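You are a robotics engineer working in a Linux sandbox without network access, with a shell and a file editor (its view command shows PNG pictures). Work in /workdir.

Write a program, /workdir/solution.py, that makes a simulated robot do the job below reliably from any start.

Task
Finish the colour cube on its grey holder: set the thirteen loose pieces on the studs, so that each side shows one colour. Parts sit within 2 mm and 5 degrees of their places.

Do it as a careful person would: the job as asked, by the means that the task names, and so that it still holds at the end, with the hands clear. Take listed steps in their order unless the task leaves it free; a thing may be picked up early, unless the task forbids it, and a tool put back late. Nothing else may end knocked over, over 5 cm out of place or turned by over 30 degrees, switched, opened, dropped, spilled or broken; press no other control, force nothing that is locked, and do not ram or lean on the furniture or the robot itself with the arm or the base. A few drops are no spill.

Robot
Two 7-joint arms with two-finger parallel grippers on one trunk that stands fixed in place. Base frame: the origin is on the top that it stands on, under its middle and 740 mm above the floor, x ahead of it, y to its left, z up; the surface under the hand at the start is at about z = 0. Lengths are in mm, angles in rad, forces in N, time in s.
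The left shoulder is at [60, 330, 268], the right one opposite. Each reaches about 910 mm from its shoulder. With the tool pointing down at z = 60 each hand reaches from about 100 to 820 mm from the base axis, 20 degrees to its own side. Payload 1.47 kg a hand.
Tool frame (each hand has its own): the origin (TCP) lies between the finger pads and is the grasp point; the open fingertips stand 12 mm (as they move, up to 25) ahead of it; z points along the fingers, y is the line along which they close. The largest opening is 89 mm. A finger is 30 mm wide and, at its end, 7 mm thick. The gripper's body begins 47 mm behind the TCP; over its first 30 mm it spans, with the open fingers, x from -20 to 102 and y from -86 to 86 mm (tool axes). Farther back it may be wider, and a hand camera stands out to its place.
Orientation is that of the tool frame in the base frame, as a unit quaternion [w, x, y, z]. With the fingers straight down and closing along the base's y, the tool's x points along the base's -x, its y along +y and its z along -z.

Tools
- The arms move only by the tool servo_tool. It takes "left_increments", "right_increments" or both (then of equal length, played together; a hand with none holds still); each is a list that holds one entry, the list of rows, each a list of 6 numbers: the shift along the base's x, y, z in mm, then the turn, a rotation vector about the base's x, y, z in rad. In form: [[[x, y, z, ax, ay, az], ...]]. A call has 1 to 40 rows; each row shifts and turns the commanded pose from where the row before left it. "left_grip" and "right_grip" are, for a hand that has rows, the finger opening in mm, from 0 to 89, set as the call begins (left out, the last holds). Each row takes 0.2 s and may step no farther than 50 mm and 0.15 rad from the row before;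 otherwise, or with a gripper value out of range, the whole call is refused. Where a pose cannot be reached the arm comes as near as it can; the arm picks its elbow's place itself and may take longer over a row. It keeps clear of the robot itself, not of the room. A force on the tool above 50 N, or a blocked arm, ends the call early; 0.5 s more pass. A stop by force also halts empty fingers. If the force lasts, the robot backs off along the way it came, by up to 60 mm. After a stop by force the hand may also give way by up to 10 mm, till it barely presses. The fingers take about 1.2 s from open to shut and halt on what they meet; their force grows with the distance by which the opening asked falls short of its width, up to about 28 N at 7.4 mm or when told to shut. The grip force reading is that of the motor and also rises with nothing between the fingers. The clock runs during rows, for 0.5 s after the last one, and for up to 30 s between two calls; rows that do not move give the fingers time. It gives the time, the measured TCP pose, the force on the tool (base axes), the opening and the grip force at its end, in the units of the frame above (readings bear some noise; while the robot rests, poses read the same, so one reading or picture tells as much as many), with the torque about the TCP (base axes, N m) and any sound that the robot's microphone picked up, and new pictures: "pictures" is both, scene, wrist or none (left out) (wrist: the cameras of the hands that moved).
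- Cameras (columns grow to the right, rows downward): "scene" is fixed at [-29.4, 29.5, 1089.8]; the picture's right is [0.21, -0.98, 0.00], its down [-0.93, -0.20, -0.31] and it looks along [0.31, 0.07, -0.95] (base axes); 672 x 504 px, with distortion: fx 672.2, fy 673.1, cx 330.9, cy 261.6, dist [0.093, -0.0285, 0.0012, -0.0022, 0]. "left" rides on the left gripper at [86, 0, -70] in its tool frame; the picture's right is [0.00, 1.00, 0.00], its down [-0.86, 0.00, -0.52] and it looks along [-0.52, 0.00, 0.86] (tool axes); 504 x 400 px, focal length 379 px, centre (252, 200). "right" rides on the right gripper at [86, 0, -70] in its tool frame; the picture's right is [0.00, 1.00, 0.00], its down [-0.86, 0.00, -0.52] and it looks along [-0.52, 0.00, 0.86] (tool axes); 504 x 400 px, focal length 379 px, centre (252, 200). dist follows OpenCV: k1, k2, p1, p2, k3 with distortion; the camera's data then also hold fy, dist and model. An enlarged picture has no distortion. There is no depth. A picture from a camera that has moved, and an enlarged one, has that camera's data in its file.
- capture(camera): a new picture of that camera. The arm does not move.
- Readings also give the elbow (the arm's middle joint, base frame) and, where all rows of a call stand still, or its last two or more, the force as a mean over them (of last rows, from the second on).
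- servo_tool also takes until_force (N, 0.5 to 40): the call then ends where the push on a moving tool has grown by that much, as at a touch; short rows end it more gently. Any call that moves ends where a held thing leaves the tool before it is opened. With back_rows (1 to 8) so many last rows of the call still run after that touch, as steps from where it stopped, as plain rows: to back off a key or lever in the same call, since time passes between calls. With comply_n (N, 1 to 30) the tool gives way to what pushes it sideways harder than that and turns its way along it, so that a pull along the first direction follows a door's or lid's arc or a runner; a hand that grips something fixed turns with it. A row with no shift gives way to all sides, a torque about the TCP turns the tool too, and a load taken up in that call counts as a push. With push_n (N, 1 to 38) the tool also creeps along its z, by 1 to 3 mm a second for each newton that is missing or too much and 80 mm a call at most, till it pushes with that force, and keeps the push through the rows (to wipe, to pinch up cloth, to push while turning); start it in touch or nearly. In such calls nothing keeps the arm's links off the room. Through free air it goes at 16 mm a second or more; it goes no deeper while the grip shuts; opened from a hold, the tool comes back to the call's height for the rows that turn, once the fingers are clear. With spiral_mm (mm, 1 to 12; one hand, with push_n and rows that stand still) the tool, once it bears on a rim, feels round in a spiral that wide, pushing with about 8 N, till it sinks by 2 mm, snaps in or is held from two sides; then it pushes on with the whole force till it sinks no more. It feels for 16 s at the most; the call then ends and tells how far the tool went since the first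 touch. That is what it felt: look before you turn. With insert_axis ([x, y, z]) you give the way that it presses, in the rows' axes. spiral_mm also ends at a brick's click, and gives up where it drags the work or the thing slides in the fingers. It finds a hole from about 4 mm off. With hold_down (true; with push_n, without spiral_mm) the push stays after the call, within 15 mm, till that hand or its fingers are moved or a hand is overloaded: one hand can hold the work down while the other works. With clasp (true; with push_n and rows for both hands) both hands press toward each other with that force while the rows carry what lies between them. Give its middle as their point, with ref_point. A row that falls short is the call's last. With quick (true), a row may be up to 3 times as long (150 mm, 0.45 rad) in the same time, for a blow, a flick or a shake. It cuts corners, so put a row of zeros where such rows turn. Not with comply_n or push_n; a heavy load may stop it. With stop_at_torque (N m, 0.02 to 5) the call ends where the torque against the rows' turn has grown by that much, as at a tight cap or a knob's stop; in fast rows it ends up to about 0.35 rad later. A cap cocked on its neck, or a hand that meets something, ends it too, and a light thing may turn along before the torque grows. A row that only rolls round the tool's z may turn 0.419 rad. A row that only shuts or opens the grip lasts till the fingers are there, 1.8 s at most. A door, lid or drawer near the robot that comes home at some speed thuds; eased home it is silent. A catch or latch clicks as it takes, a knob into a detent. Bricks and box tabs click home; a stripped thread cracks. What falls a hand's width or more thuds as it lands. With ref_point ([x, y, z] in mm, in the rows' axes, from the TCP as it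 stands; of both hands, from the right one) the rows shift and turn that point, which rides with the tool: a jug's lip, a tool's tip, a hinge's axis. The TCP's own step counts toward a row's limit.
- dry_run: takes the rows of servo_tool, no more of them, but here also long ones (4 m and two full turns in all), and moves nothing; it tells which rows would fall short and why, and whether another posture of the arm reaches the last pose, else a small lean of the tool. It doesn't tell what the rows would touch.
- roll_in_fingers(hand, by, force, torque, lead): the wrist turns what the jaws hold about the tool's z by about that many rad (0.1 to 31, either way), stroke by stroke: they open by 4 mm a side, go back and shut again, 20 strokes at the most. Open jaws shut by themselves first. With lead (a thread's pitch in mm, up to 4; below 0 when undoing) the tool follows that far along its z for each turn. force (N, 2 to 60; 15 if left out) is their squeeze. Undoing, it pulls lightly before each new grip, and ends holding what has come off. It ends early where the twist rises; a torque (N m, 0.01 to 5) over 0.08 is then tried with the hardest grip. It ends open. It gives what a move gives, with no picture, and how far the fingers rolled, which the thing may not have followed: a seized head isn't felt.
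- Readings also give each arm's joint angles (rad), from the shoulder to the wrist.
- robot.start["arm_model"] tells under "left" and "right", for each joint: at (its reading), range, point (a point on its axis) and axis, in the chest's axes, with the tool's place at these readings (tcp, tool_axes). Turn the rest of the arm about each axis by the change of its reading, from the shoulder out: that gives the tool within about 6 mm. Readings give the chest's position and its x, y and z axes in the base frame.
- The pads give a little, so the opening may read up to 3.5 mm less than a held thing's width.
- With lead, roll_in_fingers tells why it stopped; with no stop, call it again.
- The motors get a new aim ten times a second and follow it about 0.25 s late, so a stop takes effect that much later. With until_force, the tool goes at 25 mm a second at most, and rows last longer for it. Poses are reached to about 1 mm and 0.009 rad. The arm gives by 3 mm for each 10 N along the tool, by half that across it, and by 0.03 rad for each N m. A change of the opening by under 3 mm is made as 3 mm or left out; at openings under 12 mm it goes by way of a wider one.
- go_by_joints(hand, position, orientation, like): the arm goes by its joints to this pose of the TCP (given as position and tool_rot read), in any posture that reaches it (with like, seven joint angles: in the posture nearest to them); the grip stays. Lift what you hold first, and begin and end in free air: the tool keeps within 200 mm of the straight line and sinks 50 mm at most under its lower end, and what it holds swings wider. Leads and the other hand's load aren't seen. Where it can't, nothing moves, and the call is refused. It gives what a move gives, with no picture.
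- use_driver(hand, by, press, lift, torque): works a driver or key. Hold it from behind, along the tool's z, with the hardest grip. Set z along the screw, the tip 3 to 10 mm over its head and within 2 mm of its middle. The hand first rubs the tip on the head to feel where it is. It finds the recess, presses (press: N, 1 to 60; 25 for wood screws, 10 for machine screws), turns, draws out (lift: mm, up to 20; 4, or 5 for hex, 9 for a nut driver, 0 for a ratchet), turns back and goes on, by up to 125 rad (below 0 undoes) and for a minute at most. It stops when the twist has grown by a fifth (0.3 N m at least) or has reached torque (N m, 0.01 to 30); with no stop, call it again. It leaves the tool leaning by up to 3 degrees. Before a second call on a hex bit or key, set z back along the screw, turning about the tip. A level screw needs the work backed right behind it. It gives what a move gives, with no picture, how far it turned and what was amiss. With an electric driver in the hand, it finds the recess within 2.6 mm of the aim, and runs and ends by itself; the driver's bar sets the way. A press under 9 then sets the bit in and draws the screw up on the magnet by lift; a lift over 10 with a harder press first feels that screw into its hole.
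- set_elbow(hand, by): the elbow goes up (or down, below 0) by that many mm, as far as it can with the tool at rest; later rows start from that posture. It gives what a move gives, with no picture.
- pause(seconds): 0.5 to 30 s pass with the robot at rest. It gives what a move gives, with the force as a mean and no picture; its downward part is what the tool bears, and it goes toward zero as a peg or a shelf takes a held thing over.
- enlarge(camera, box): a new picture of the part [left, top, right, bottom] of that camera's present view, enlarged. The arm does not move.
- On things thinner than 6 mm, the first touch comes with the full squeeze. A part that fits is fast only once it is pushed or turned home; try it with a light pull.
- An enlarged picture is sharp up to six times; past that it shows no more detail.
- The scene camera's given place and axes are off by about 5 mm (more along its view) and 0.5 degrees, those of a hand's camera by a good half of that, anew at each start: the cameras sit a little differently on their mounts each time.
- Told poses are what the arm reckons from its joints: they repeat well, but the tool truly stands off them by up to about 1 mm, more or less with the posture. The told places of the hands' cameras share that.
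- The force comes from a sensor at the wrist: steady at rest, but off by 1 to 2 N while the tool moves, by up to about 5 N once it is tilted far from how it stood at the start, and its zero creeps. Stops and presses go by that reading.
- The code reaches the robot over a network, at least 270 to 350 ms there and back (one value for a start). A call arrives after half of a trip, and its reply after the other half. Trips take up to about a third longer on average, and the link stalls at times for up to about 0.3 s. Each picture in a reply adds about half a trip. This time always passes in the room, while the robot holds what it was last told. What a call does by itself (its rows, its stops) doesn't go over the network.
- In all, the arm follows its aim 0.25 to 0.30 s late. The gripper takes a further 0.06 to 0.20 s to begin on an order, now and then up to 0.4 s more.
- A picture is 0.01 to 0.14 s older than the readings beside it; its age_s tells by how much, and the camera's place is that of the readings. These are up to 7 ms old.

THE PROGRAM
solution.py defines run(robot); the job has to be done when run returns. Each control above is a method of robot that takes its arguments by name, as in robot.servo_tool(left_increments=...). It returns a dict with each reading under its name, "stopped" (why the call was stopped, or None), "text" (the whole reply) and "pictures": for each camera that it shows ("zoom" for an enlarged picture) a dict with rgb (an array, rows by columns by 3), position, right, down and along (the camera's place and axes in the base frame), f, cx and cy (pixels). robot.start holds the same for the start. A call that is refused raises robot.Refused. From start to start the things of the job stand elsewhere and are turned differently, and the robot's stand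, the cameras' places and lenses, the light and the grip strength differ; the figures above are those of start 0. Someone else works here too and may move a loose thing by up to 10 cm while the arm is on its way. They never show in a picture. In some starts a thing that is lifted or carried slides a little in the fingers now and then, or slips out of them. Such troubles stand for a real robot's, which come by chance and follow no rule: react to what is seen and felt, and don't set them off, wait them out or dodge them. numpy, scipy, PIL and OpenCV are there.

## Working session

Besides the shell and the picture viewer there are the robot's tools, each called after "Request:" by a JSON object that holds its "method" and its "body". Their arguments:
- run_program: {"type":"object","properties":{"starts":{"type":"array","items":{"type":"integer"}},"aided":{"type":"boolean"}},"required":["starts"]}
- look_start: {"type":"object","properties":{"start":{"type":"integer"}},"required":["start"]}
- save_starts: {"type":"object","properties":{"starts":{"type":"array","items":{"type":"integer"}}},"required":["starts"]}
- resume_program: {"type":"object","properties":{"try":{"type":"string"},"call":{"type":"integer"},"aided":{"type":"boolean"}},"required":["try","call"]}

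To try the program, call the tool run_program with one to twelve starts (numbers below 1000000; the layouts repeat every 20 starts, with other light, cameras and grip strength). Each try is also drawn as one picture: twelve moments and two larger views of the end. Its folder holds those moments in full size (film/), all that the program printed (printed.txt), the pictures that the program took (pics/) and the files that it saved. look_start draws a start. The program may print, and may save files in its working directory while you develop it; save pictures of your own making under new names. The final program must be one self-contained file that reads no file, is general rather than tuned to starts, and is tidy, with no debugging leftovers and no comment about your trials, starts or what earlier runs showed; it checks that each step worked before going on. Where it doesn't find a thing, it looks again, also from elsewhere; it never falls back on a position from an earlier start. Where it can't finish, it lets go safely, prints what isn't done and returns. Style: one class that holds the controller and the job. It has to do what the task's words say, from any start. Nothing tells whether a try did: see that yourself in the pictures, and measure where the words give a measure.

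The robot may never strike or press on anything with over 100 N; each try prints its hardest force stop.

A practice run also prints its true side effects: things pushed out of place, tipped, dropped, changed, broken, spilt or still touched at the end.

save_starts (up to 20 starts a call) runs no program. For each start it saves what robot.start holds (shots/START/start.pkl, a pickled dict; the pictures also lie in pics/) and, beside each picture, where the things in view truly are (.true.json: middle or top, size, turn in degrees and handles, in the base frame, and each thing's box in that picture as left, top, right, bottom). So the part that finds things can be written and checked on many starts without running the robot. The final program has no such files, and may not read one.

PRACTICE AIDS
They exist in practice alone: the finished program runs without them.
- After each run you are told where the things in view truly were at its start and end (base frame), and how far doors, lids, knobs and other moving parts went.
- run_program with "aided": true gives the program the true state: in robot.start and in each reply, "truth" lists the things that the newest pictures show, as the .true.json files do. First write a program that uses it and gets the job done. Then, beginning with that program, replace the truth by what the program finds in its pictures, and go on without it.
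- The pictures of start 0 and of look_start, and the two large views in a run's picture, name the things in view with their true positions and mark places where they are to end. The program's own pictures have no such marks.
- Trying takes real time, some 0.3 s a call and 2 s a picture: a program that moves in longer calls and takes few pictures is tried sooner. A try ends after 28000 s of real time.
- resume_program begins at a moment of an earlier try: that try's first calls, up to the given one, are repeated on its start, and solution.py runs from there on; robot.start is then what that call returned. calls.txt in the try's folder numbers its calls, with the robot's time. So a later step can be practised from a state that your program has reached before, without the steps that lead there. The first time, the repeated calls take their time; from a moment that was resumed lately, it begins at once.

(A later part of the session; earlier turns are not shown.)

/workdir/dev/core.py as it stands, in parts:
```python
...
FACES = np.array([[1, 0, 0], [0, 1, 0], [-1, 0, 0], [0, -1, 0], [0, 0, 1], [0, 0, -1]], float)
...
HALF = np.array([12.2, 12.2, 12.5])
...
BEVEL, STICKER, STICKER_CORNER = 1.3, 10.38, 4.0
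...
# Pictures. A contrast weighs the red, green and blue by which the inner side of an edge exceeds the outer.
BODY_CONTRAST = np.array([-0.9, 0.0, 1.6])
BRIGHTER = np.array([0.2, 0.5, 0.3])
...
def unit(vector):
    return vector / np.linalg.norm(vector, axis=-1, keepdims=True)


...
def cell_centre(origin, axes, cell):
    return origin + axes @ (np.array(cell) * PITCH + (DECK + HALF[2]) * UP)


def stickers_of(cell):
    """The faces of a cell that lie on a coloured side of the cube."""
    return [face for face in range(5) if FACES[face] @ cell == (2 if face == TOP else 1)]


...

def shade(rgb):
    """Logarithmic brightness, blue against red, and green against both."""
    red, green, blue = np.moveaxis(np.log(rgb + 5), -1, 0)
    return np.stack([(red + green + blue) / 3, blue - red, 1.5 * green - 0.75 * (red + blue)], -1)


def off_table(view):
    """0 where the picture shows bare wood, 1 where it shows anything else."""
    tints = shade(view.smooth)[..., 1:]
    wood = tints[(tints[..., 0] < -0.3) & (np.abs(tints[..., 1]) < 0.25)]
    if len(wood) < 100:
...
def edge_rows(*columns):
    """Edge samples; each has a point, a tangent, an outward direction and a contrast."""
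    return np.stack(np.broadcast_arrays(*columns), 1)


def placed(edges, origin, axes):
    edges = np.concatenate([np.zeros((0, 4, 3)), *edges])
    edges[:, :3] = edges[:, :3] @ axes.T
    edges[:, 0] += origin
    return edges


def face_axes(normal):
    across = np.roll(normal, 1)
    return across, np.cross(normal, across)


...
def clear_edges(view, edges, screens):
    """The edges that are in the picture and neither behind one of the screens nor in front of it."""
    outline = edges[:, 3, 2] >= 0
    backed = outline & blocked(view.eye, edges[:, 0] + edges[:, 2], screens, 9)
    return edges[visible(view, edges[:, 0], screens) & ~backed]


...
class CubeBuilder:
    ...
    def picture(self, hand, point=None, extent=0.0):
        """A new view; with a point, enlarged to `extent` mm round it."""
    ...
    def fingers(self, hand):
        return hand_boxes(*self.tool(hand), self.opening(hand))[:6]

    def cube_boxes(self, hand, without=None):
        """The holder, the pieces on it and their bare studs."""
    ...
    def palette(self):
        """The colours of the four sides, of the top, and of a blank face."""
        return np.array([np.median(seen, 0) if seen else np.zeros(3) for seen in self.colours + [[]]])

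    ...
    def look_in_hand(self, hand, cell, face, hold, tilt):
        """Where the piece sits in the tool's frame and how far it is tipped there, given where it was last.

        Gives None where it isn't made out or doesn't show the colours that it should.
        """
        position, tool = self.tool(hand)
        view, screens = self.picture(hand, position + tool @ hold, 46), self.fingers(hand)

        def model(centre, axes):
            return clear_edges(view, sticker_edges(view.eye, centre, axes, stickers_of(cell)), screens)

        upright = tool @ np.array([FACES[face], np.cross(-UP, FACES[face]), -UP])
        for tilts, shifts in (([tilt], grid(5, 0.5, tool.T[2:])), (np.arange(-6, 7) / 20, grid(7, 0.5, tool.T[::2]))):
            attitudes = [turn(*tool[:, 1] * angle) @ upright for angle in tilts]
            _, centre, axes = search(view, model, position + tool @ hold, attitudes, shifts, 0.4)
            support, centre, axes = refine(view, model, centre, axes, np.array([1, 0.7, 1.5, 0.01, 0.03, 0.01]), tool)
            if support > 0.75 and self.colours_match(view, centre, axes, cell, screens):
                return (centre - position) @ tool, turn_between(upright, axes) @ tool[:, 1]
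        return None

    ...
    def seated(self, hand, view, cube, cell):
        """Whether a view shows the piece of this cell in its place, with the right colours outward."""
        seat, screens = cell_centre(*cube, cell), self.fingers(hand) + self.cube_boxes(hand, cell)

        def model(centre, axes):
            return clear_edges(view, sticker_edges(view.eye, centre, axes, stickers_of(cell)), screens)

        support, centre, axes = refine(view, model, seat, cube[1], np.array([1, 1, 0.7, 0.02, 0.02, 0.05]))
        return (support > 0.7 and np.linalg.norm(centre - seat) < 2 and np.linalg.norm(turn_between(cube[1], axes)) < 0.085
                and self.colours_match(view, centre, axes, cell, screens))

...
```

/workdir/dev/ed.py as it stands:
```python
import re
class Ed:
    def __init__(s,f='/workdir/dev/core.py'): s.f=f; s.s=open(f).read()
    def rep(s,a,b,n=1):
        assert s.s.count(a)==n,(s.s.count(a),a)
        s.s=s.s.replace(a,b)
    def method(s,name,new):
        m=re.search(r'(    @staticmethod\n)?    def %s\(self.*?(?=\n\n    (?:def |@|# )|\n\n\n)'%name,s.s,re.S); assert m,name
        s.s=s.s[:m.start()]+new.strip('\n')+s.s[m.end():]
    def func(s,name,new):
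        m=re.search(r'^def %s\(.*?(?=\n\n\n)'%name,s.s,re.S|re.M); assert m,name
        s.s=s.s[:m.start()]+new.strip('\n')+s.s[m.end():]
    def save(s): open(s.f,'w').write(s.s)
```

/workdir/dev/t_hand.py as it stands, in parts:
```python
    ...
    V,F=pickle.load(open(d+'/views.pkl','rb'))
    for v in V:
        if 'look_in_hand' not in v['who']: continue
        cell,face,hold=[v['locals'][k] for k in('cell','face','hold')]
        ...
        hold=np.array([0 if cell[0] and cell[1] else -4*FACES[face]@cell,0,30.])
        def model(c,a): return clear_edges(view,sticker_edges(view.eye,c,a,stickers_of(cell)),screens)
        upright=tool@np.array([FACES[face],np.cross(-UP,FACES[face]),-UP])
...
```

View /workdir/view/a.png

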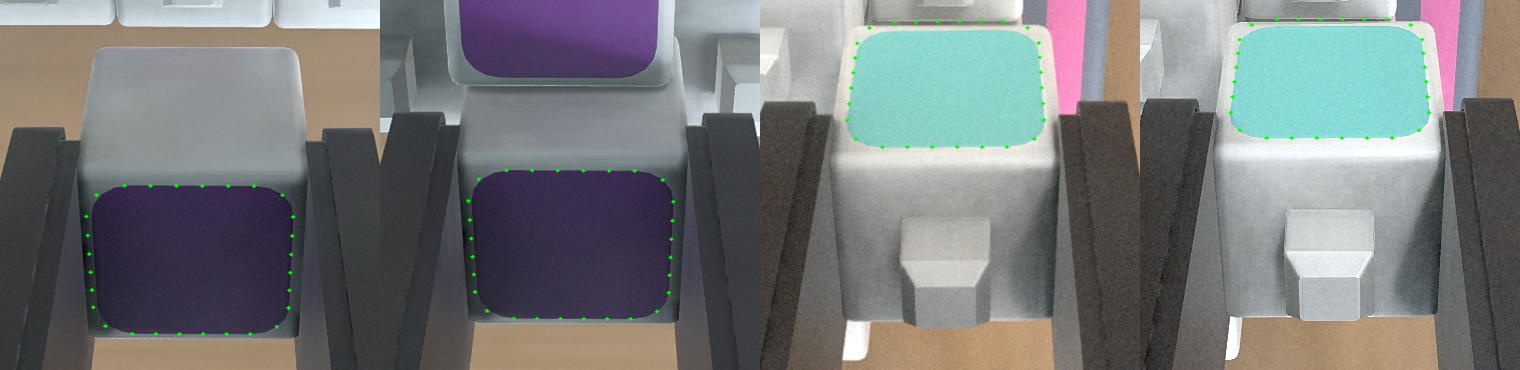

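```bash
cd /workdir && python3 - <<'E'
import sys; sys.path.insert(0,'dev')
from ed import Ed
e=Ed(); rep=e.rep
e.func('shade','''
def shade(rgb):
    return np.log(rgb + 5) @ SHADE.T


def contrast_of(colour):
    """The contrast that tells a sticker of this shade from its white rim, more by hue than by brightness."""
    step = np.expm1(np.linalg.solve(SHADE, colour))
    return unit(step - 0.8 * step.mean())
''')
rep('''BODY_CONTRAST =''','''# A shade is the logarithm of brightness, of blue against red, and of green against both.
SHADE = np.array([[1 / 3, 1 / 3, 1 / 3], [-1, 0, 1], [-0.75, 1.5, -0.75]])
BODY_CONTRAST =''')
e.func('sticker_edges','''
def sticker_edges(eye, centre, axes, faces, palette=None):
    """The outlines of those stickers of a piece that face `eye`."""
    edges = []
    straight = STICKER - STICKER_CORNER
    for face in faces:
        middle = FACES[face] * (HALF + 0.1)
        if unit((eye - centre) @ axes - middle) @ FACES[face] > 0.25:
            contrast = -BRIGHTER if palette is None else contrast_of(palette[face])
            u, v = face_axes(FACES[face])
            for out, along in ((u, v), (v, -u), (-u, -v), (-v, u)):
                line = middle + STICKER * out + np.linspace(-straight, straight, 6)[:, None] * along
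                corner = middle + straight * (out + along) + STICKER_CORNER * unit(out + along)
                edges += [edge_rows(line, along, out, contrast),
                          edge_rows(corner[None], unit(along - out), unit(out + along), contrast)]
    return placed(edges, centre, axes)
''')
rep("outline = edges[:, 3, 2] >= 0","outline = edges[:, 3].sum(1) >= 0")
rep("return clear_edges(view, sticker_edges(view.eye, centre, axes, stickers_of(cell)), screens)","return clear_edges(view, sticker_edges(view.eye, centre, axes, stickers_of(cell), palette), screens)",2)
rep("view, screens = self.picture(hand, position + tool @ hold, 46), self.fingers(hand)","view, screens, palette = self.picture(hand, position + tool @ hold, 46), self.fingers(hand), self.palette()")
rep("seat, screens = cell_centre(*cube, cell), self.fingers(hand) + self.cube_boxes(hand, cell)","seat, palette = cell_centre(*cube, cell), self.palette()\n        screens = self.fingers(hand) + self.cube_boxes(hand, cell)")
e.save()
t=Ed('dev/t_hand.py')
t.rep("sticker_edges(view.eye,c,a,stickers_of(cell))","sticker_edges(view.eye,c,a,stickers_of(cell),pal)")
t.rep("    for v in V:\n","    pal=np.array(eval([l for l in open(d+'/trace.txt') if 'palette' in l][0].split('palette')[1]))/100\n    for v in V:\n")
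t.save()
E
python3 dev/t_hand.py 'runs/012_*' '[1,0.7,1.5,0.01,0.03,0.01]'; grep -h palette runs/012_*/trace.txt | cut -c1-170
```

```text
stud 70 qmin 0.96 mean [ 1.    0.29 -0.24 -0.19 -0.13  0.03] sd [0.01 0.61 0.61 0.38 0.15 0.17] max [1.   1.62 1.67 1.16 0.41 1.  ]
two 89 qmin 0.95 mean [ 0.99  0.18 -0.11  0.24 -0.14  0.08] sd [0.01 0.59 0.6  0.39 0.21 0.27] max [1.   1.78 1.68 1.02 0.54 1.  ]
top 64 qmin 0.82 mean [ 0.99  0.32 -0.21 -0.2  -0.03  0.11] sd [0.03 0.6  0.53 0.48 0.31 0.31] max [1.   1.53 1.96 1.19 0.91 1.  ]
('two', 't0r', 403) [ 1.   -1.78 -1.22  0.9  -0.37  0.  ]
[457 778] palette [[-64.0, -79.0, 13.0], [-133.0, 8.0, -10.0], [-39.0, -31.0, -93.0], [-25.0, 61.0, 46.0], [-68.0, 20.0, -101.0], [0.0, 0.0, 0.0]]
[453 780] palette [[-60.0, -76.0, 12.0], [-126.0, 9.0, -6.0], [-37.0, -29.0, -91.0], [-28.0, 60.0, 47.0], [-53.0, 18.0, -75.0], [0.0, 0.0, 0.0]]
[578 1045] palette [[-61.0, -73.0, 9.0], [-131.0, 14.0, -7.0], [-39.0, -30.0, -90.0], [-26.0, 62.0, 48.0], [-70.0, 21.0, -96.0], [0.0, 0.0, 0.0]]
[334 530] palette [[-62.0, -78.0, 11.0], [-133.0, 11.0, -9.0], [-37.0, -31.0, -93.0], [-26.0, 61.0, 47.0], [-59.0, 19.0, -80.0], [0.0, 0.0, 0.0]]
[529 904] palette [[-65.0, -78.0, 12.0], [-135.0, 13.0, -8.0], [-36.0, -30.0, -91.0], [-26.0, 62.0, 48.0], [-64.0, 21.0, -95.0], [0.0, 0.0, 0.0]]
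[523 864] palette [[-63.0, -74.0, 9.0], [-135.0, 13.0, -8.0], [-37.0, -30.0, -93.0], [-25.0, 62.0, 48.0], [-61.0, 20.0, -84.0], [0.0, 0.0, 0.0]]
[518 892] palette [[-67.0, -76.0, 11.0], [-134.0, 13.0, -8.0], [-39.0, -30.0, -92.0], [-26.0, 61.0, 47.0], [-64.0, 18.0, -90.0], [0.0, 0.0, 0.0]]
[345 622] palette [[-63.0, -79.0, 12.0], [-137.0, 11.0, -7.0], [-37.0, -29.0, -91.0], [-26.0, 61.0, 48.0], [-69.0, 21.0, -101.0], [0.0, 0.0, 0.0]]
```

```bash
cd /workdir && wc -l dev/core.py && sed -n 1,420p dev/core.py
```

```text
1265 dev/core.py
"""Finishes the colour cube: finds the loose pieces, reads their stickers and sets each on its stud.

Lengths are in mm and angles in rad. A tool pose is [x, y, z, yaw, lean]: without lean the fingers
point straight down, and a positive lean raises the side on which the camera rides.
A box is (centre, axes, half sizes). A cell is a place in the cube, as (x, y, layer).
"""
import itertools
from collections import Counter
from contextlib import suppress
from types import SimpleNamespace

import cv2
import numpy as np
from scipy.ndimage import maximum_filter1d
from scipy.optimize import least_squares, linear_sum_assignment
from scipy.spatial.transform import Rotation

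HANDS = ("left", "right")
UP = np.array([0.0, 0.0, 1.0])
FACES = np.array([[1, 0, 0], [0, 1, 0], [-1, 0, 0], [0, -1, 0], [0, 0, 1], [0, 0, -1]], float)
TOP, BLANK = 4, 5
QUARTER = np.pi / 2
EDGES = [(a, b, np.cross(a, b)) for a, b in itertools.combinations(FACES, 2) if a @ b == 0]
CUBE_TURNS = Rotation.create_group("O").as_matrix().round()

# The kit.
HALF = np.array([12.2, 12.2, 12.5])
PITCH, DECK, STUD, HOLDER, EAR = 25.0, 18.0, 8.0, 54.0, 77.0
BEVEL, STICKER, STICKER_CORNER = 1.3, 10.38, 4.0
GIVEN = [(x, y, layer) for layer in (0, 1) for x in (-1, 0, 1) for y in (-1, 0, 1) if not (layer and x and y)]
ORDER = [(1, 1, 1), (1, -1, 1), (-1, -1, 1), (-1, 1, 1), (0, 0, 2), (1, 0, 2), (-1, 0, 2), (0, 1, 2), (0, -1, 2),
         (1, 1, 2), (1, -1, 2), (-1, -1, 2), (-1, 1, 2)]

# The hand and its moves.
TIP = 25.0
GRIP_DEPTH = 7.5
WIDE, READY, LET_GO, SQUEEZE = 89, 35, 27.5, 10
CARRY_HEIGHT, TRAVEL_HEIGHT, SWING_HEIGHT, SURVEY_HEIGHT = 85.0, 145.0, 225.0, 280.0
MAX_TWIST = 2.8
# Leans at taking and at setting down; where they differ, the piece is rolled onto its next face.
LEANS = [(0, 0), (-0.35, -0.35), (0.35, 0.35), (0.7, 0.7), (-0.35, 0.87), (0, 1.08), (0.87, -0.35), (0.72, -0.35)]
# Where a piece may sit in the tool's frame while it is only being moved, from the firmest grip to the most sparing.
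HOLDS = np.array([[-4, 0, 22], [0, 0, 29], [-7, 0, 28], [7, 0, 28], [0, 0, 32]], float)

# Pictures. A contrast weighs the red, green and blue by which the inner side of an edge exceeds the outer.
# A shade is the logarithm of brightness, of blue against red, and of green against both.
SHADE = np.array([[1 / 3, 1 / 3, 1 / 3], [-1, 0, 1], [-0.75, 1.5, -0.75]])
BODY_CONTRAST = np.array([-0.9, 0.0, 1.6])
BRIGHTER = np.array([0.2, 0.5, 0.3])
ANY_CONTRAST = np.zeros(3)
MAP_STEP = 4.0
MAP = np.stack(np.meshgrid(np.arange(-40, 800, MAP_STEP), np.arange(-800, 800, MAP_STEP), [0.0],
                           indexing="ij"), -1)[:, :, 0]
COARSE = np.s_[3::6, 3::6]


def turn(x=0.0, y=0.0, z=0.0):
    return Rotation.from_rotvec([x, y, z]).as_matrix()


def turn_between(first, second):
    return Rotation.from_matrix(second @ first.T).as_rotvec()


def wrap(angle):
    return (angle + np.pi) % (2 * np.pi) - np.pi


def heading(vector):
    return np.arctan2(vector[1], vector[0])


def unit(vector):
    return vector / np.linalg.norm(vector, axis=-1, keepdims=True)


def apart(first, second):
    """Horizontal distance."""
    return np.linalg.norm(np.asarray(first)[..., :2] - np.asarray(second)[..., :2], axis=-1)


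def grid(radius, step, axes=np.eye(3)[:2]):
    ticks = np.arange(-int(radius / step), int(radius / step) + 1) * step
    return np.array(list(itertools.product(ticks, repeat=len(axes)))) @ axes


def tool_axes(pose):
    return turn(z=pose[3]) @ turn(y=pose[4]) @ np.diag([-1.0, 1.0, -1.0])


def at_height(pose, height):
    return np.array([pose[0], pose[1], height, pose[3], pose[4]])


def shifted(pose, offset):
    return pose + np.r_[offset, 0, 0]


def nearest_cube_turn(axes):
    return CUBE_TURNS[np.argmax((CUBE_TURNS * axes).sum((1, 2)))]


def cell_centre(origin, axes, cell):
    return origin + axes @ (np.array(cell) * PITCH + (DECK + HALF[2]) * UP)


def stickers_of(cell):
    """The faces of a cell that lie on a coloured side of the cube."""
    return [face for face in range(5) if FACES[face] @ cell == (2 if face == TOP else 1)]


def hand_boxes(position, axes, opening):
    """The fingers, their linkage, the camera bracket and the wrist."""
    tip = np.interp(opening, [0, 20, 40, 60, 89], [24.6, 25.4, 24.4, 21.3, 12.4])
    parts = [([0, side * (opening / 2 + thick), tip - back - 40], [wide, thick, 40])
             for side in (-1, 1) for wide, thick, back in ((15, 4, 0), (16, 8, 15), (20, 21, 35))]
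    parts += [([52, 0, -72], [52, 25, 25]), ([0, 0, -140], [45, 45, 63])]
    return [(position + axes @ centre, axes, np.array(half, float)) for centre, half in parts]


def box_points(boxes):
    lattice = grid(1, 0.25, np.eye(3))
    shell = lattice[np.abs(lattice).max(1) == 1]
    return np.concatenate([centre + (shell * half) @ axes.T for centre, axes, half in boxes])


def box_distance(points, boxes):
    gaps = [np.abs((points - centre) @ axes) - half for centre, axes, half in boxes]
    return np.min([np.linalg.norm(np.maximum(gap, 0), axis=-1) + np.minimum(gap.max(-1), 0) for gap in gaps], 0)


def blocked(eye, points, boxes, length=1.0):
    """Whether the rays to the points meet a box within `length` times their own length."""
    hit = np.zeros(len(points), bool)
    for centre, axes, half in boxes:
        start, step = (eye - centre) @ axes, (points - eye) @ axes + 1e-9
        a, b = (-half - start) / step, (half - start) / step
        near, far = np.minimum(a, b).max(1), np.maximum(a, b).min(1)
        hit |= (near < far) & (near < length) & (far > 0)
    return hit


def project(view, points):
    local = (points - view.eye) @ view.axes
    return view.f * local[..., :2] / np.maximum(local[..., 2:], 1.0) + view.centre


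def pixels_per_mm(view, point):
    return view.f / max((point - view.eye) @ view.axes[:, 2], 1.0)


def visible(view, points, screens=(), margin=3):
    pixels = project(view, points)
    seen = ((pixels >= margin) & (pixels <= view.size - 1 - margin)).all(-1)
    seen[seen] = ~blocked(view.eye, points[seen], screens)
    return seen


def sample(image, pixels):
    flat = pixels.reshape(-1, 2).astype(np.float32)
    padded = np.resize(flat, (len(flat) // 1024 + 1, 1024, 2))
    values = cv2.remap(image, padded, None, cv2.INTER_LINEAR, borderMode=cv2.BORDER_REPLICATE)
    return values.reshape(-1, *image.shape[2:])[:len(flat)].reshape(*pixels.shape[:-1], *image.shape[2:])


def shade(rgb):
    return np.log(rgb + 5) @ SHADE.T


def contrast_of(colour):
    """The contrast that tells a sticker of this shade from its white rim, more by hue than by brightness."""
    step = np.expm1(np.linalg.solve(SHADE, colour))
    return unit(step - 0.8 * step.mean())


def off_table(view):
    """0 where the picture shows bare wood, 1 where it shows anything else."""
    tints = shade(view.smooth)[..., 1:]
    wood = tints[(tints[..., 0] < -0.3) & (np.abs(tints[..., 1]) < 0.25)]
    if len(wood) < 100:
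        return np.ones(tints.shape[:2], np.float32)
    return np.clip(np.linalg.norm(tints - np.median(wood, 0), axis=-1) / 0.2 - 1, 0, 1).astype(np.float32)


def ring_mean(values, seen, inner, outer):
    """Mean of the seen values in a ring round each map point, and the share of the ring that was seen."""
    radius = np.linalg.norm(grid(outer, MAP_STEP), axis=1)
    kernel = ((radius >= inner) & (radius <= outer)).reshape(round(len(radius) ** 0.5), -1).astype(np.float32)
    weight = cv2.filter2D(seen.astype(np.float32), -1, kernel, borderType=cv2.BORDER_CONSTANT)
    total = cv2.filter2D(values * seen, -1, kernel, borderType=cv2.BORDER_CONSTANT)
    return total / np.maximum(weight, 0.5), weight / kernel.sum()


def islands(view, screens, height, radius, ring):
    """Middles of the patches of about this radius that are not wood but have wood round them, clearest first."""
    points = MAP + height * UP
    seen = visible(view, points, screens)
    thing = sample(off_table(view), project(view, points))
    core, core_seen = ring_mean(thing, seen, 0, radius)
    around, around_seen = ring_mean(thing, seen, *ring)
    score = (core - around) * (core > 0.5) * (core_seen > 0.95) * (around_seen > 0.4)
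    peaks = (score > 0.3) & (score == cv2.dilate(score, np.ones((9, 9))))
    found = []
    for point in points[peaks][np.argsort(-score[peaks])]:
        if all(apart(point, other) > 1.3 * radius for other in found):
            found.append(point)
    return found


def edge_rows(*columns):
    """Edge samples; each has a point, a tangent, an outward direction and a contrast."""
    return np.stack(np.broadcast_arrays(*columns), 1)


def placed(edges, origin, axes):
    edges = np.concatenate([np.zeros((0, 4, 3)), *edges])
    edges[:, :3] = edges[:, :3] @ axes.T
    edges[:, 0] += origin
    return edges


def face_axes(normal):
    across = np.roll(normal, 1)
    return across, np.cross(normal, across)


def body_edges(eye, centre, axes, contrast=BODY_CONTRAST, half=HALF, creases=False):
    """The outline of a bevelled block as seen from `eye`; with creases, also the near edges of its top."""
    edges = []
    for a, b, along in EDGES:
        core = (a + b) * (half - BEVEL)
        sight = (eye - centre) @ axes - core
        line = core + np.linspace(-1, 1, 9)[:, None] * along * (half - 3)
        if (sight @ a) * (sight @ b) < 0:
            out = unit(np.cross(along, sight))
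            out *= np.sign(out @ (a + b))
            edges.append(edge_rows(line + BEVEL * out, along, out, contrast))
        elif creases and sight @ a > 0 and b[2] > 0:
            edges.append(edge_rows(line + BEVEL * unit(a + b), along, a, BRIGHTER))
    return placed(edges, centre, axes)


def sticker_edges(eye, centre, axes, faces, palette=None):
    """The outlines of those stickers of a piece that face `eye`."""
    edges = []
    straight = STICKER - STICKER_CORNER
    for face in faces:
        middle = FACES[face] * (HALF + 0.1)
        if unit((eye - centre) @ axes - middle) @ FACES[face] > 0.25:
            contrast = -BRIGHTER if palette is None else contrast_of(palette[face])
            u, v = face_axes(FACES[face])
            for out, along in ((u, v), (v, -u), (-u, -v), (-v, u)):
                line = middle + STICKER * out + np.linspace(-straight, straight, 6)[:, None] * along
                corner = middle + straight * (out + along) + STICKER_CORNER * unit(out + along)
                edges += [edge_rows(line, along, out, contrast),
                          edge_rows(corner[None], unit(along - out), unit(out + along), contrast)]
    return placed(edges, centre, axes)


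def clear_edges(view, edges, screens):
    """The edges that are in the picture and neither behind one of the screens nor in front of it."""
    outline = edges[:, 3].sum(1) >= 0
    backed = outline & blocked(view.eye, edges[:, 0] + edges[:, 2], screens, 9)
    return edges[visible(view, edges[:, 0], screens) & ~backed]


def cube_edges(view, cells, screens, origin, axes):
    boxes = {cell: (cell_centre(origin, axes, cell), axes, HALF + 0.4) for cell in cells}
    parts = []
    for cell, (centre, _, _) in boxes.items():
        edges = np.concatenate([body_edges(view.eye, centre, axes),
                                sticker_edges(view.eye, centre, axes, stickers_of(cell))])
        parts.append(clear_edges(view, edges, screens + [box for other, box in boxes.items() if other != cell]))
    return np.concatenate(parts)


def edge_pixels(view, edges):
    """Where the edges lie in the picture, and their directions there: along and outward."""
    pixels = project(view, edges[:, 0])
    along = unit(project(view, edges[:, 0] + 0.1 * edges[:, 1]) - pixels)
    normal = along[:, ::-1] * [1, -1]
    outward = project(view, edges[:, 0] + 0.1 * edges[:, 2]) - pixels
    return pixels, along, normal * np.sign((normal * outward).sum(1))[:, None]


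def edge_strength(step, contrast):
    return np.where(contrast.any(-1), (step * contrast).sum(-1), 0.6 * np.linalg.norm(step, axis=-1))


def search(view, model, origin, attitudes, shifts, blur):
    """The score, place and attitude of the best match of a model's edges among the given guesses."""
    span = max(0.8, blur * pixels_per_mm(view, origin))
    image = cv2.GaussianBlur(view.rgb, (0, 0), 0.7 * span)
    best = (0.0, origin, attitudes[0])
    for axes in attitudes:
        edges = model(origin, axes)
        if len(edges) < 12:
            continue
        normal = edge_pixels(view, edges)[2] * span
        pixels = project(view, edges[:, 0] + shifts[:, None])
        inner, outer = sample(image, pixels - normal), sample(image, pixels + normal)
        score = np.tanh(4 * edge_strength(inner - outer, edges[:, 3]) / ((inner + outer).mean(-1) + 30)).mean(1)
        if score.max() > best[0]:
            best = (score.max(), origin + shifts[score.argmax()], axes)
    return best


def find_edges(view, edges, span):
    """Looks `span` mm to either side of each edge sample; gives the pixels found, their normals and which are good."""
    pixels, along, normal = edge_pixels(view, edges)
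    scale = pixels_per_mm(view, edges[:, 0].mean(0))
    count = int(np.ceil(max(1.5, span * scale) * 2)) + 2
    offsets = np.arange(-count, count + 1) / 2
    line = pixels[:, None] + offsets[:, None] * normal[:, None]
    profile = np.mean([sample(view.smooth, line + k * scale * along[:, None]) for k in (-0.6, 0, 0.6)], 0)
    slope = edge_strength(profile[:, :-2] - profile[:, 2:], edges[:, None, 3])
    peak = (slope * np.exp(-0.5 * (offsets[1:-1] / offsets[-1]) ** 2))[:, 1:-1].argmax(1) + 1
    before, top, after = (slope[np.arange(len(edges)), peak + k] for k in (-1, 0, 1))
    shift = np.clip(0.5 * (before - after) / np.minimum(before - 2 * top + after, -1e-6), -1, 1)
    good = (top > 1.0 + 0.025 * profile.mean((1, 2))) & (top >= np.maximum(before, after) - 0.1)
    return pixels + (offsets[peak + 1] + shift / 2)[:, None] * normal, normal, good


def tempered(errors):
    """Errors for a least-squares fit in which the large ones count for little."""
    return np.sign(errors) * np.sqrt(np.log1p(errors ** 2))


def refine(view, model, origin, axes, freedom, frame=np.eye(3)):
    """Fits a model to the picture's edges, free to shift and turn about as far as `freedom` in the axes of `frame`.

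    Gives the share of the model's edges that the picture bears out, and the place and attitude.
    """
    def pose(x):
        return origin + frame @ (x * freedom)[:3], turn(*frame @ (x * freedom)[3:]) @ axes

    def errors(x, local, found, normal):
        place, attitude = pose(x)
        return ((project(view, local @ attitude.T + place) - found) * normal).sum(1)

    def misfit(x, tolerance, *matches):
        return np.r_[tempered(errors(x, *matches) / tolerance), x]

    x, support = np.zeros(6), 0.0
    scale = pixels_per_mm(view, origin)
    for span in (2.0, 1.2, 0.8):
        place, attitude = pose(x)
        edges = model(place, attitude)
        if len(edges) < 12:
            return 0.0, place, attitude
        found, normal, good = find_edges(view, edges, span)
        matches = (edges[good, 0] - place) @ attitude, found[good], normal[good]
        x = least_squares(misfit, x, max_nfev=20, args=(max(0.4, 0.2 * span * scale), *matches)).x
        support = np.sum(np.abs(errors(x, *matches)) < max(0.7, 0.45 * scale)) / len(edges)
    return (support, *pose(x))


def fit_loose_piece(view, centre, screens):
    """Score, support, middle and axes of a piece that lies flat near `centre`."""
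    def outline(place, axes):
        return clear_edges(view, body_edges(view.eye, place, axes), screens)

    def marks(place, axes):
        return clear_edges(view, np.concatenate([body_edges(view.eye, place, axes, creases=True),
                                                 sticker_edges(view.eye, place, axes, [TOP])]), screens)

    yaws = [turn(z=yaw) for yaw in np.linspace(0, QUARTER, 12, endpoint=False)]
    score, centre, axes = search(view, marks, centre, yaws, grid(12, 1.0), 0.7)
    return (score, *refine(view, outline, centre, axes, np.array([5, 5, 0.3, 0.003, 0.003, 0.3])))


def sticker_poses(view):
    """For each patch that is shaped like a sticker, the two poses of a piece that would show it so on its top."""
    square = STICKER * np.array([[-1, 1, 0], [1, 1, 0], [1, -1, 0], [-1, -1, 0]], float)
    intrinsics = np.array([[view.f, 0, view.centre[0]], [0, view.f, view.centre[1]], [0, 0, 1]])
    darkest, middles = view.smooth.min(-1), []
    for level in np.geomspace(220, 12, 24):
        for contour in cv2.findContours(np.uint8(darkest < level), cv2.RETR_LIST, cv2.CHAIN_APPROX_NONE)[0]:
            moments = cv2.moments(contour)
            area = moments["m00"]
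            if not 120 < area < view.size.prod() / 8:
                continue
            middle = np.array([moments["m10"], moments["m01"]]) / area
            spread = np.linalg.cholesky(np.array([[moments["mu20"], moments["mu11"]],
                                                  [moments["mu11"], moments["mu02"]]]) / area)
            rim = np.linalg.solve(spread, (contour[:, 0] - middle).T).T @ [1, 1j]
            diagonals = np.exp(1j * (np.angle((rim ** 4).sum()) / 4 + QUARTER * np.arange(4)))
            sides = (rim[:, None] / diagonals / np.exp(0.5j * QUARTER)).real.max(1)
            if sides.std() > 0.085 or any(apart(middle, other) < 3 for other in middles):
                continue
            corners = middle + 2.49 * np.c_[diagonals.real, diagonals.imag] @ spread.T
            _, turns, places, _ = cv2.solvePnPGeneric(square, corners, intrinsics, None, flags=cv2.SOLVEPNP_IPPE_SQUARE)
            attitudes = [view.axes @ turn(*angles.ravel()) for angles in turns]
            middles.append(middle)
            yield [(view.eye + view.axes @ place.ravel() - HALF[2] * axes[:, 2], axes)
                   for place, axes in zip(places, attitudes)]


def face_quality(view, centre, axes):
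    """How well each of a piece's five upper faces shows in a view, from 0 to 1."""
    return np.clip((unit(view.eye - centre) @ axes @ FACES[:5].T - 0.28) / 0.2, 0, 1)


def face_colour(view, centre, axes, face, screens):
    """The shade of a face's sticker area against that of its white rim; None where it is hidden."""
    def square(half):
        ticks = np.linspace(-6, 6, 5)[:, None]
        u, v = face_axes(FACES[face])
        local = np.concatenate([half * out + ticks * along for out, along in ((u, v), (-u, v), (v, u), (-v, u))])
        points = centre + (FACES[face] * HALF + local) @ axes.T
        return sample(view.smooth, project(view, points[visible(view, points, screens)]))

    sticker, rim = square(7.5), square(11.2)
    if min(len(sticker), len(rim)) < 10:
        return None
    return shade(np.median(sticker, 0)) - shade(np.median(rim, 0))


def colour_costs(colour, palette):
    """How badly a colour matches each of the palette's, which glare or blur may have paled."""
```

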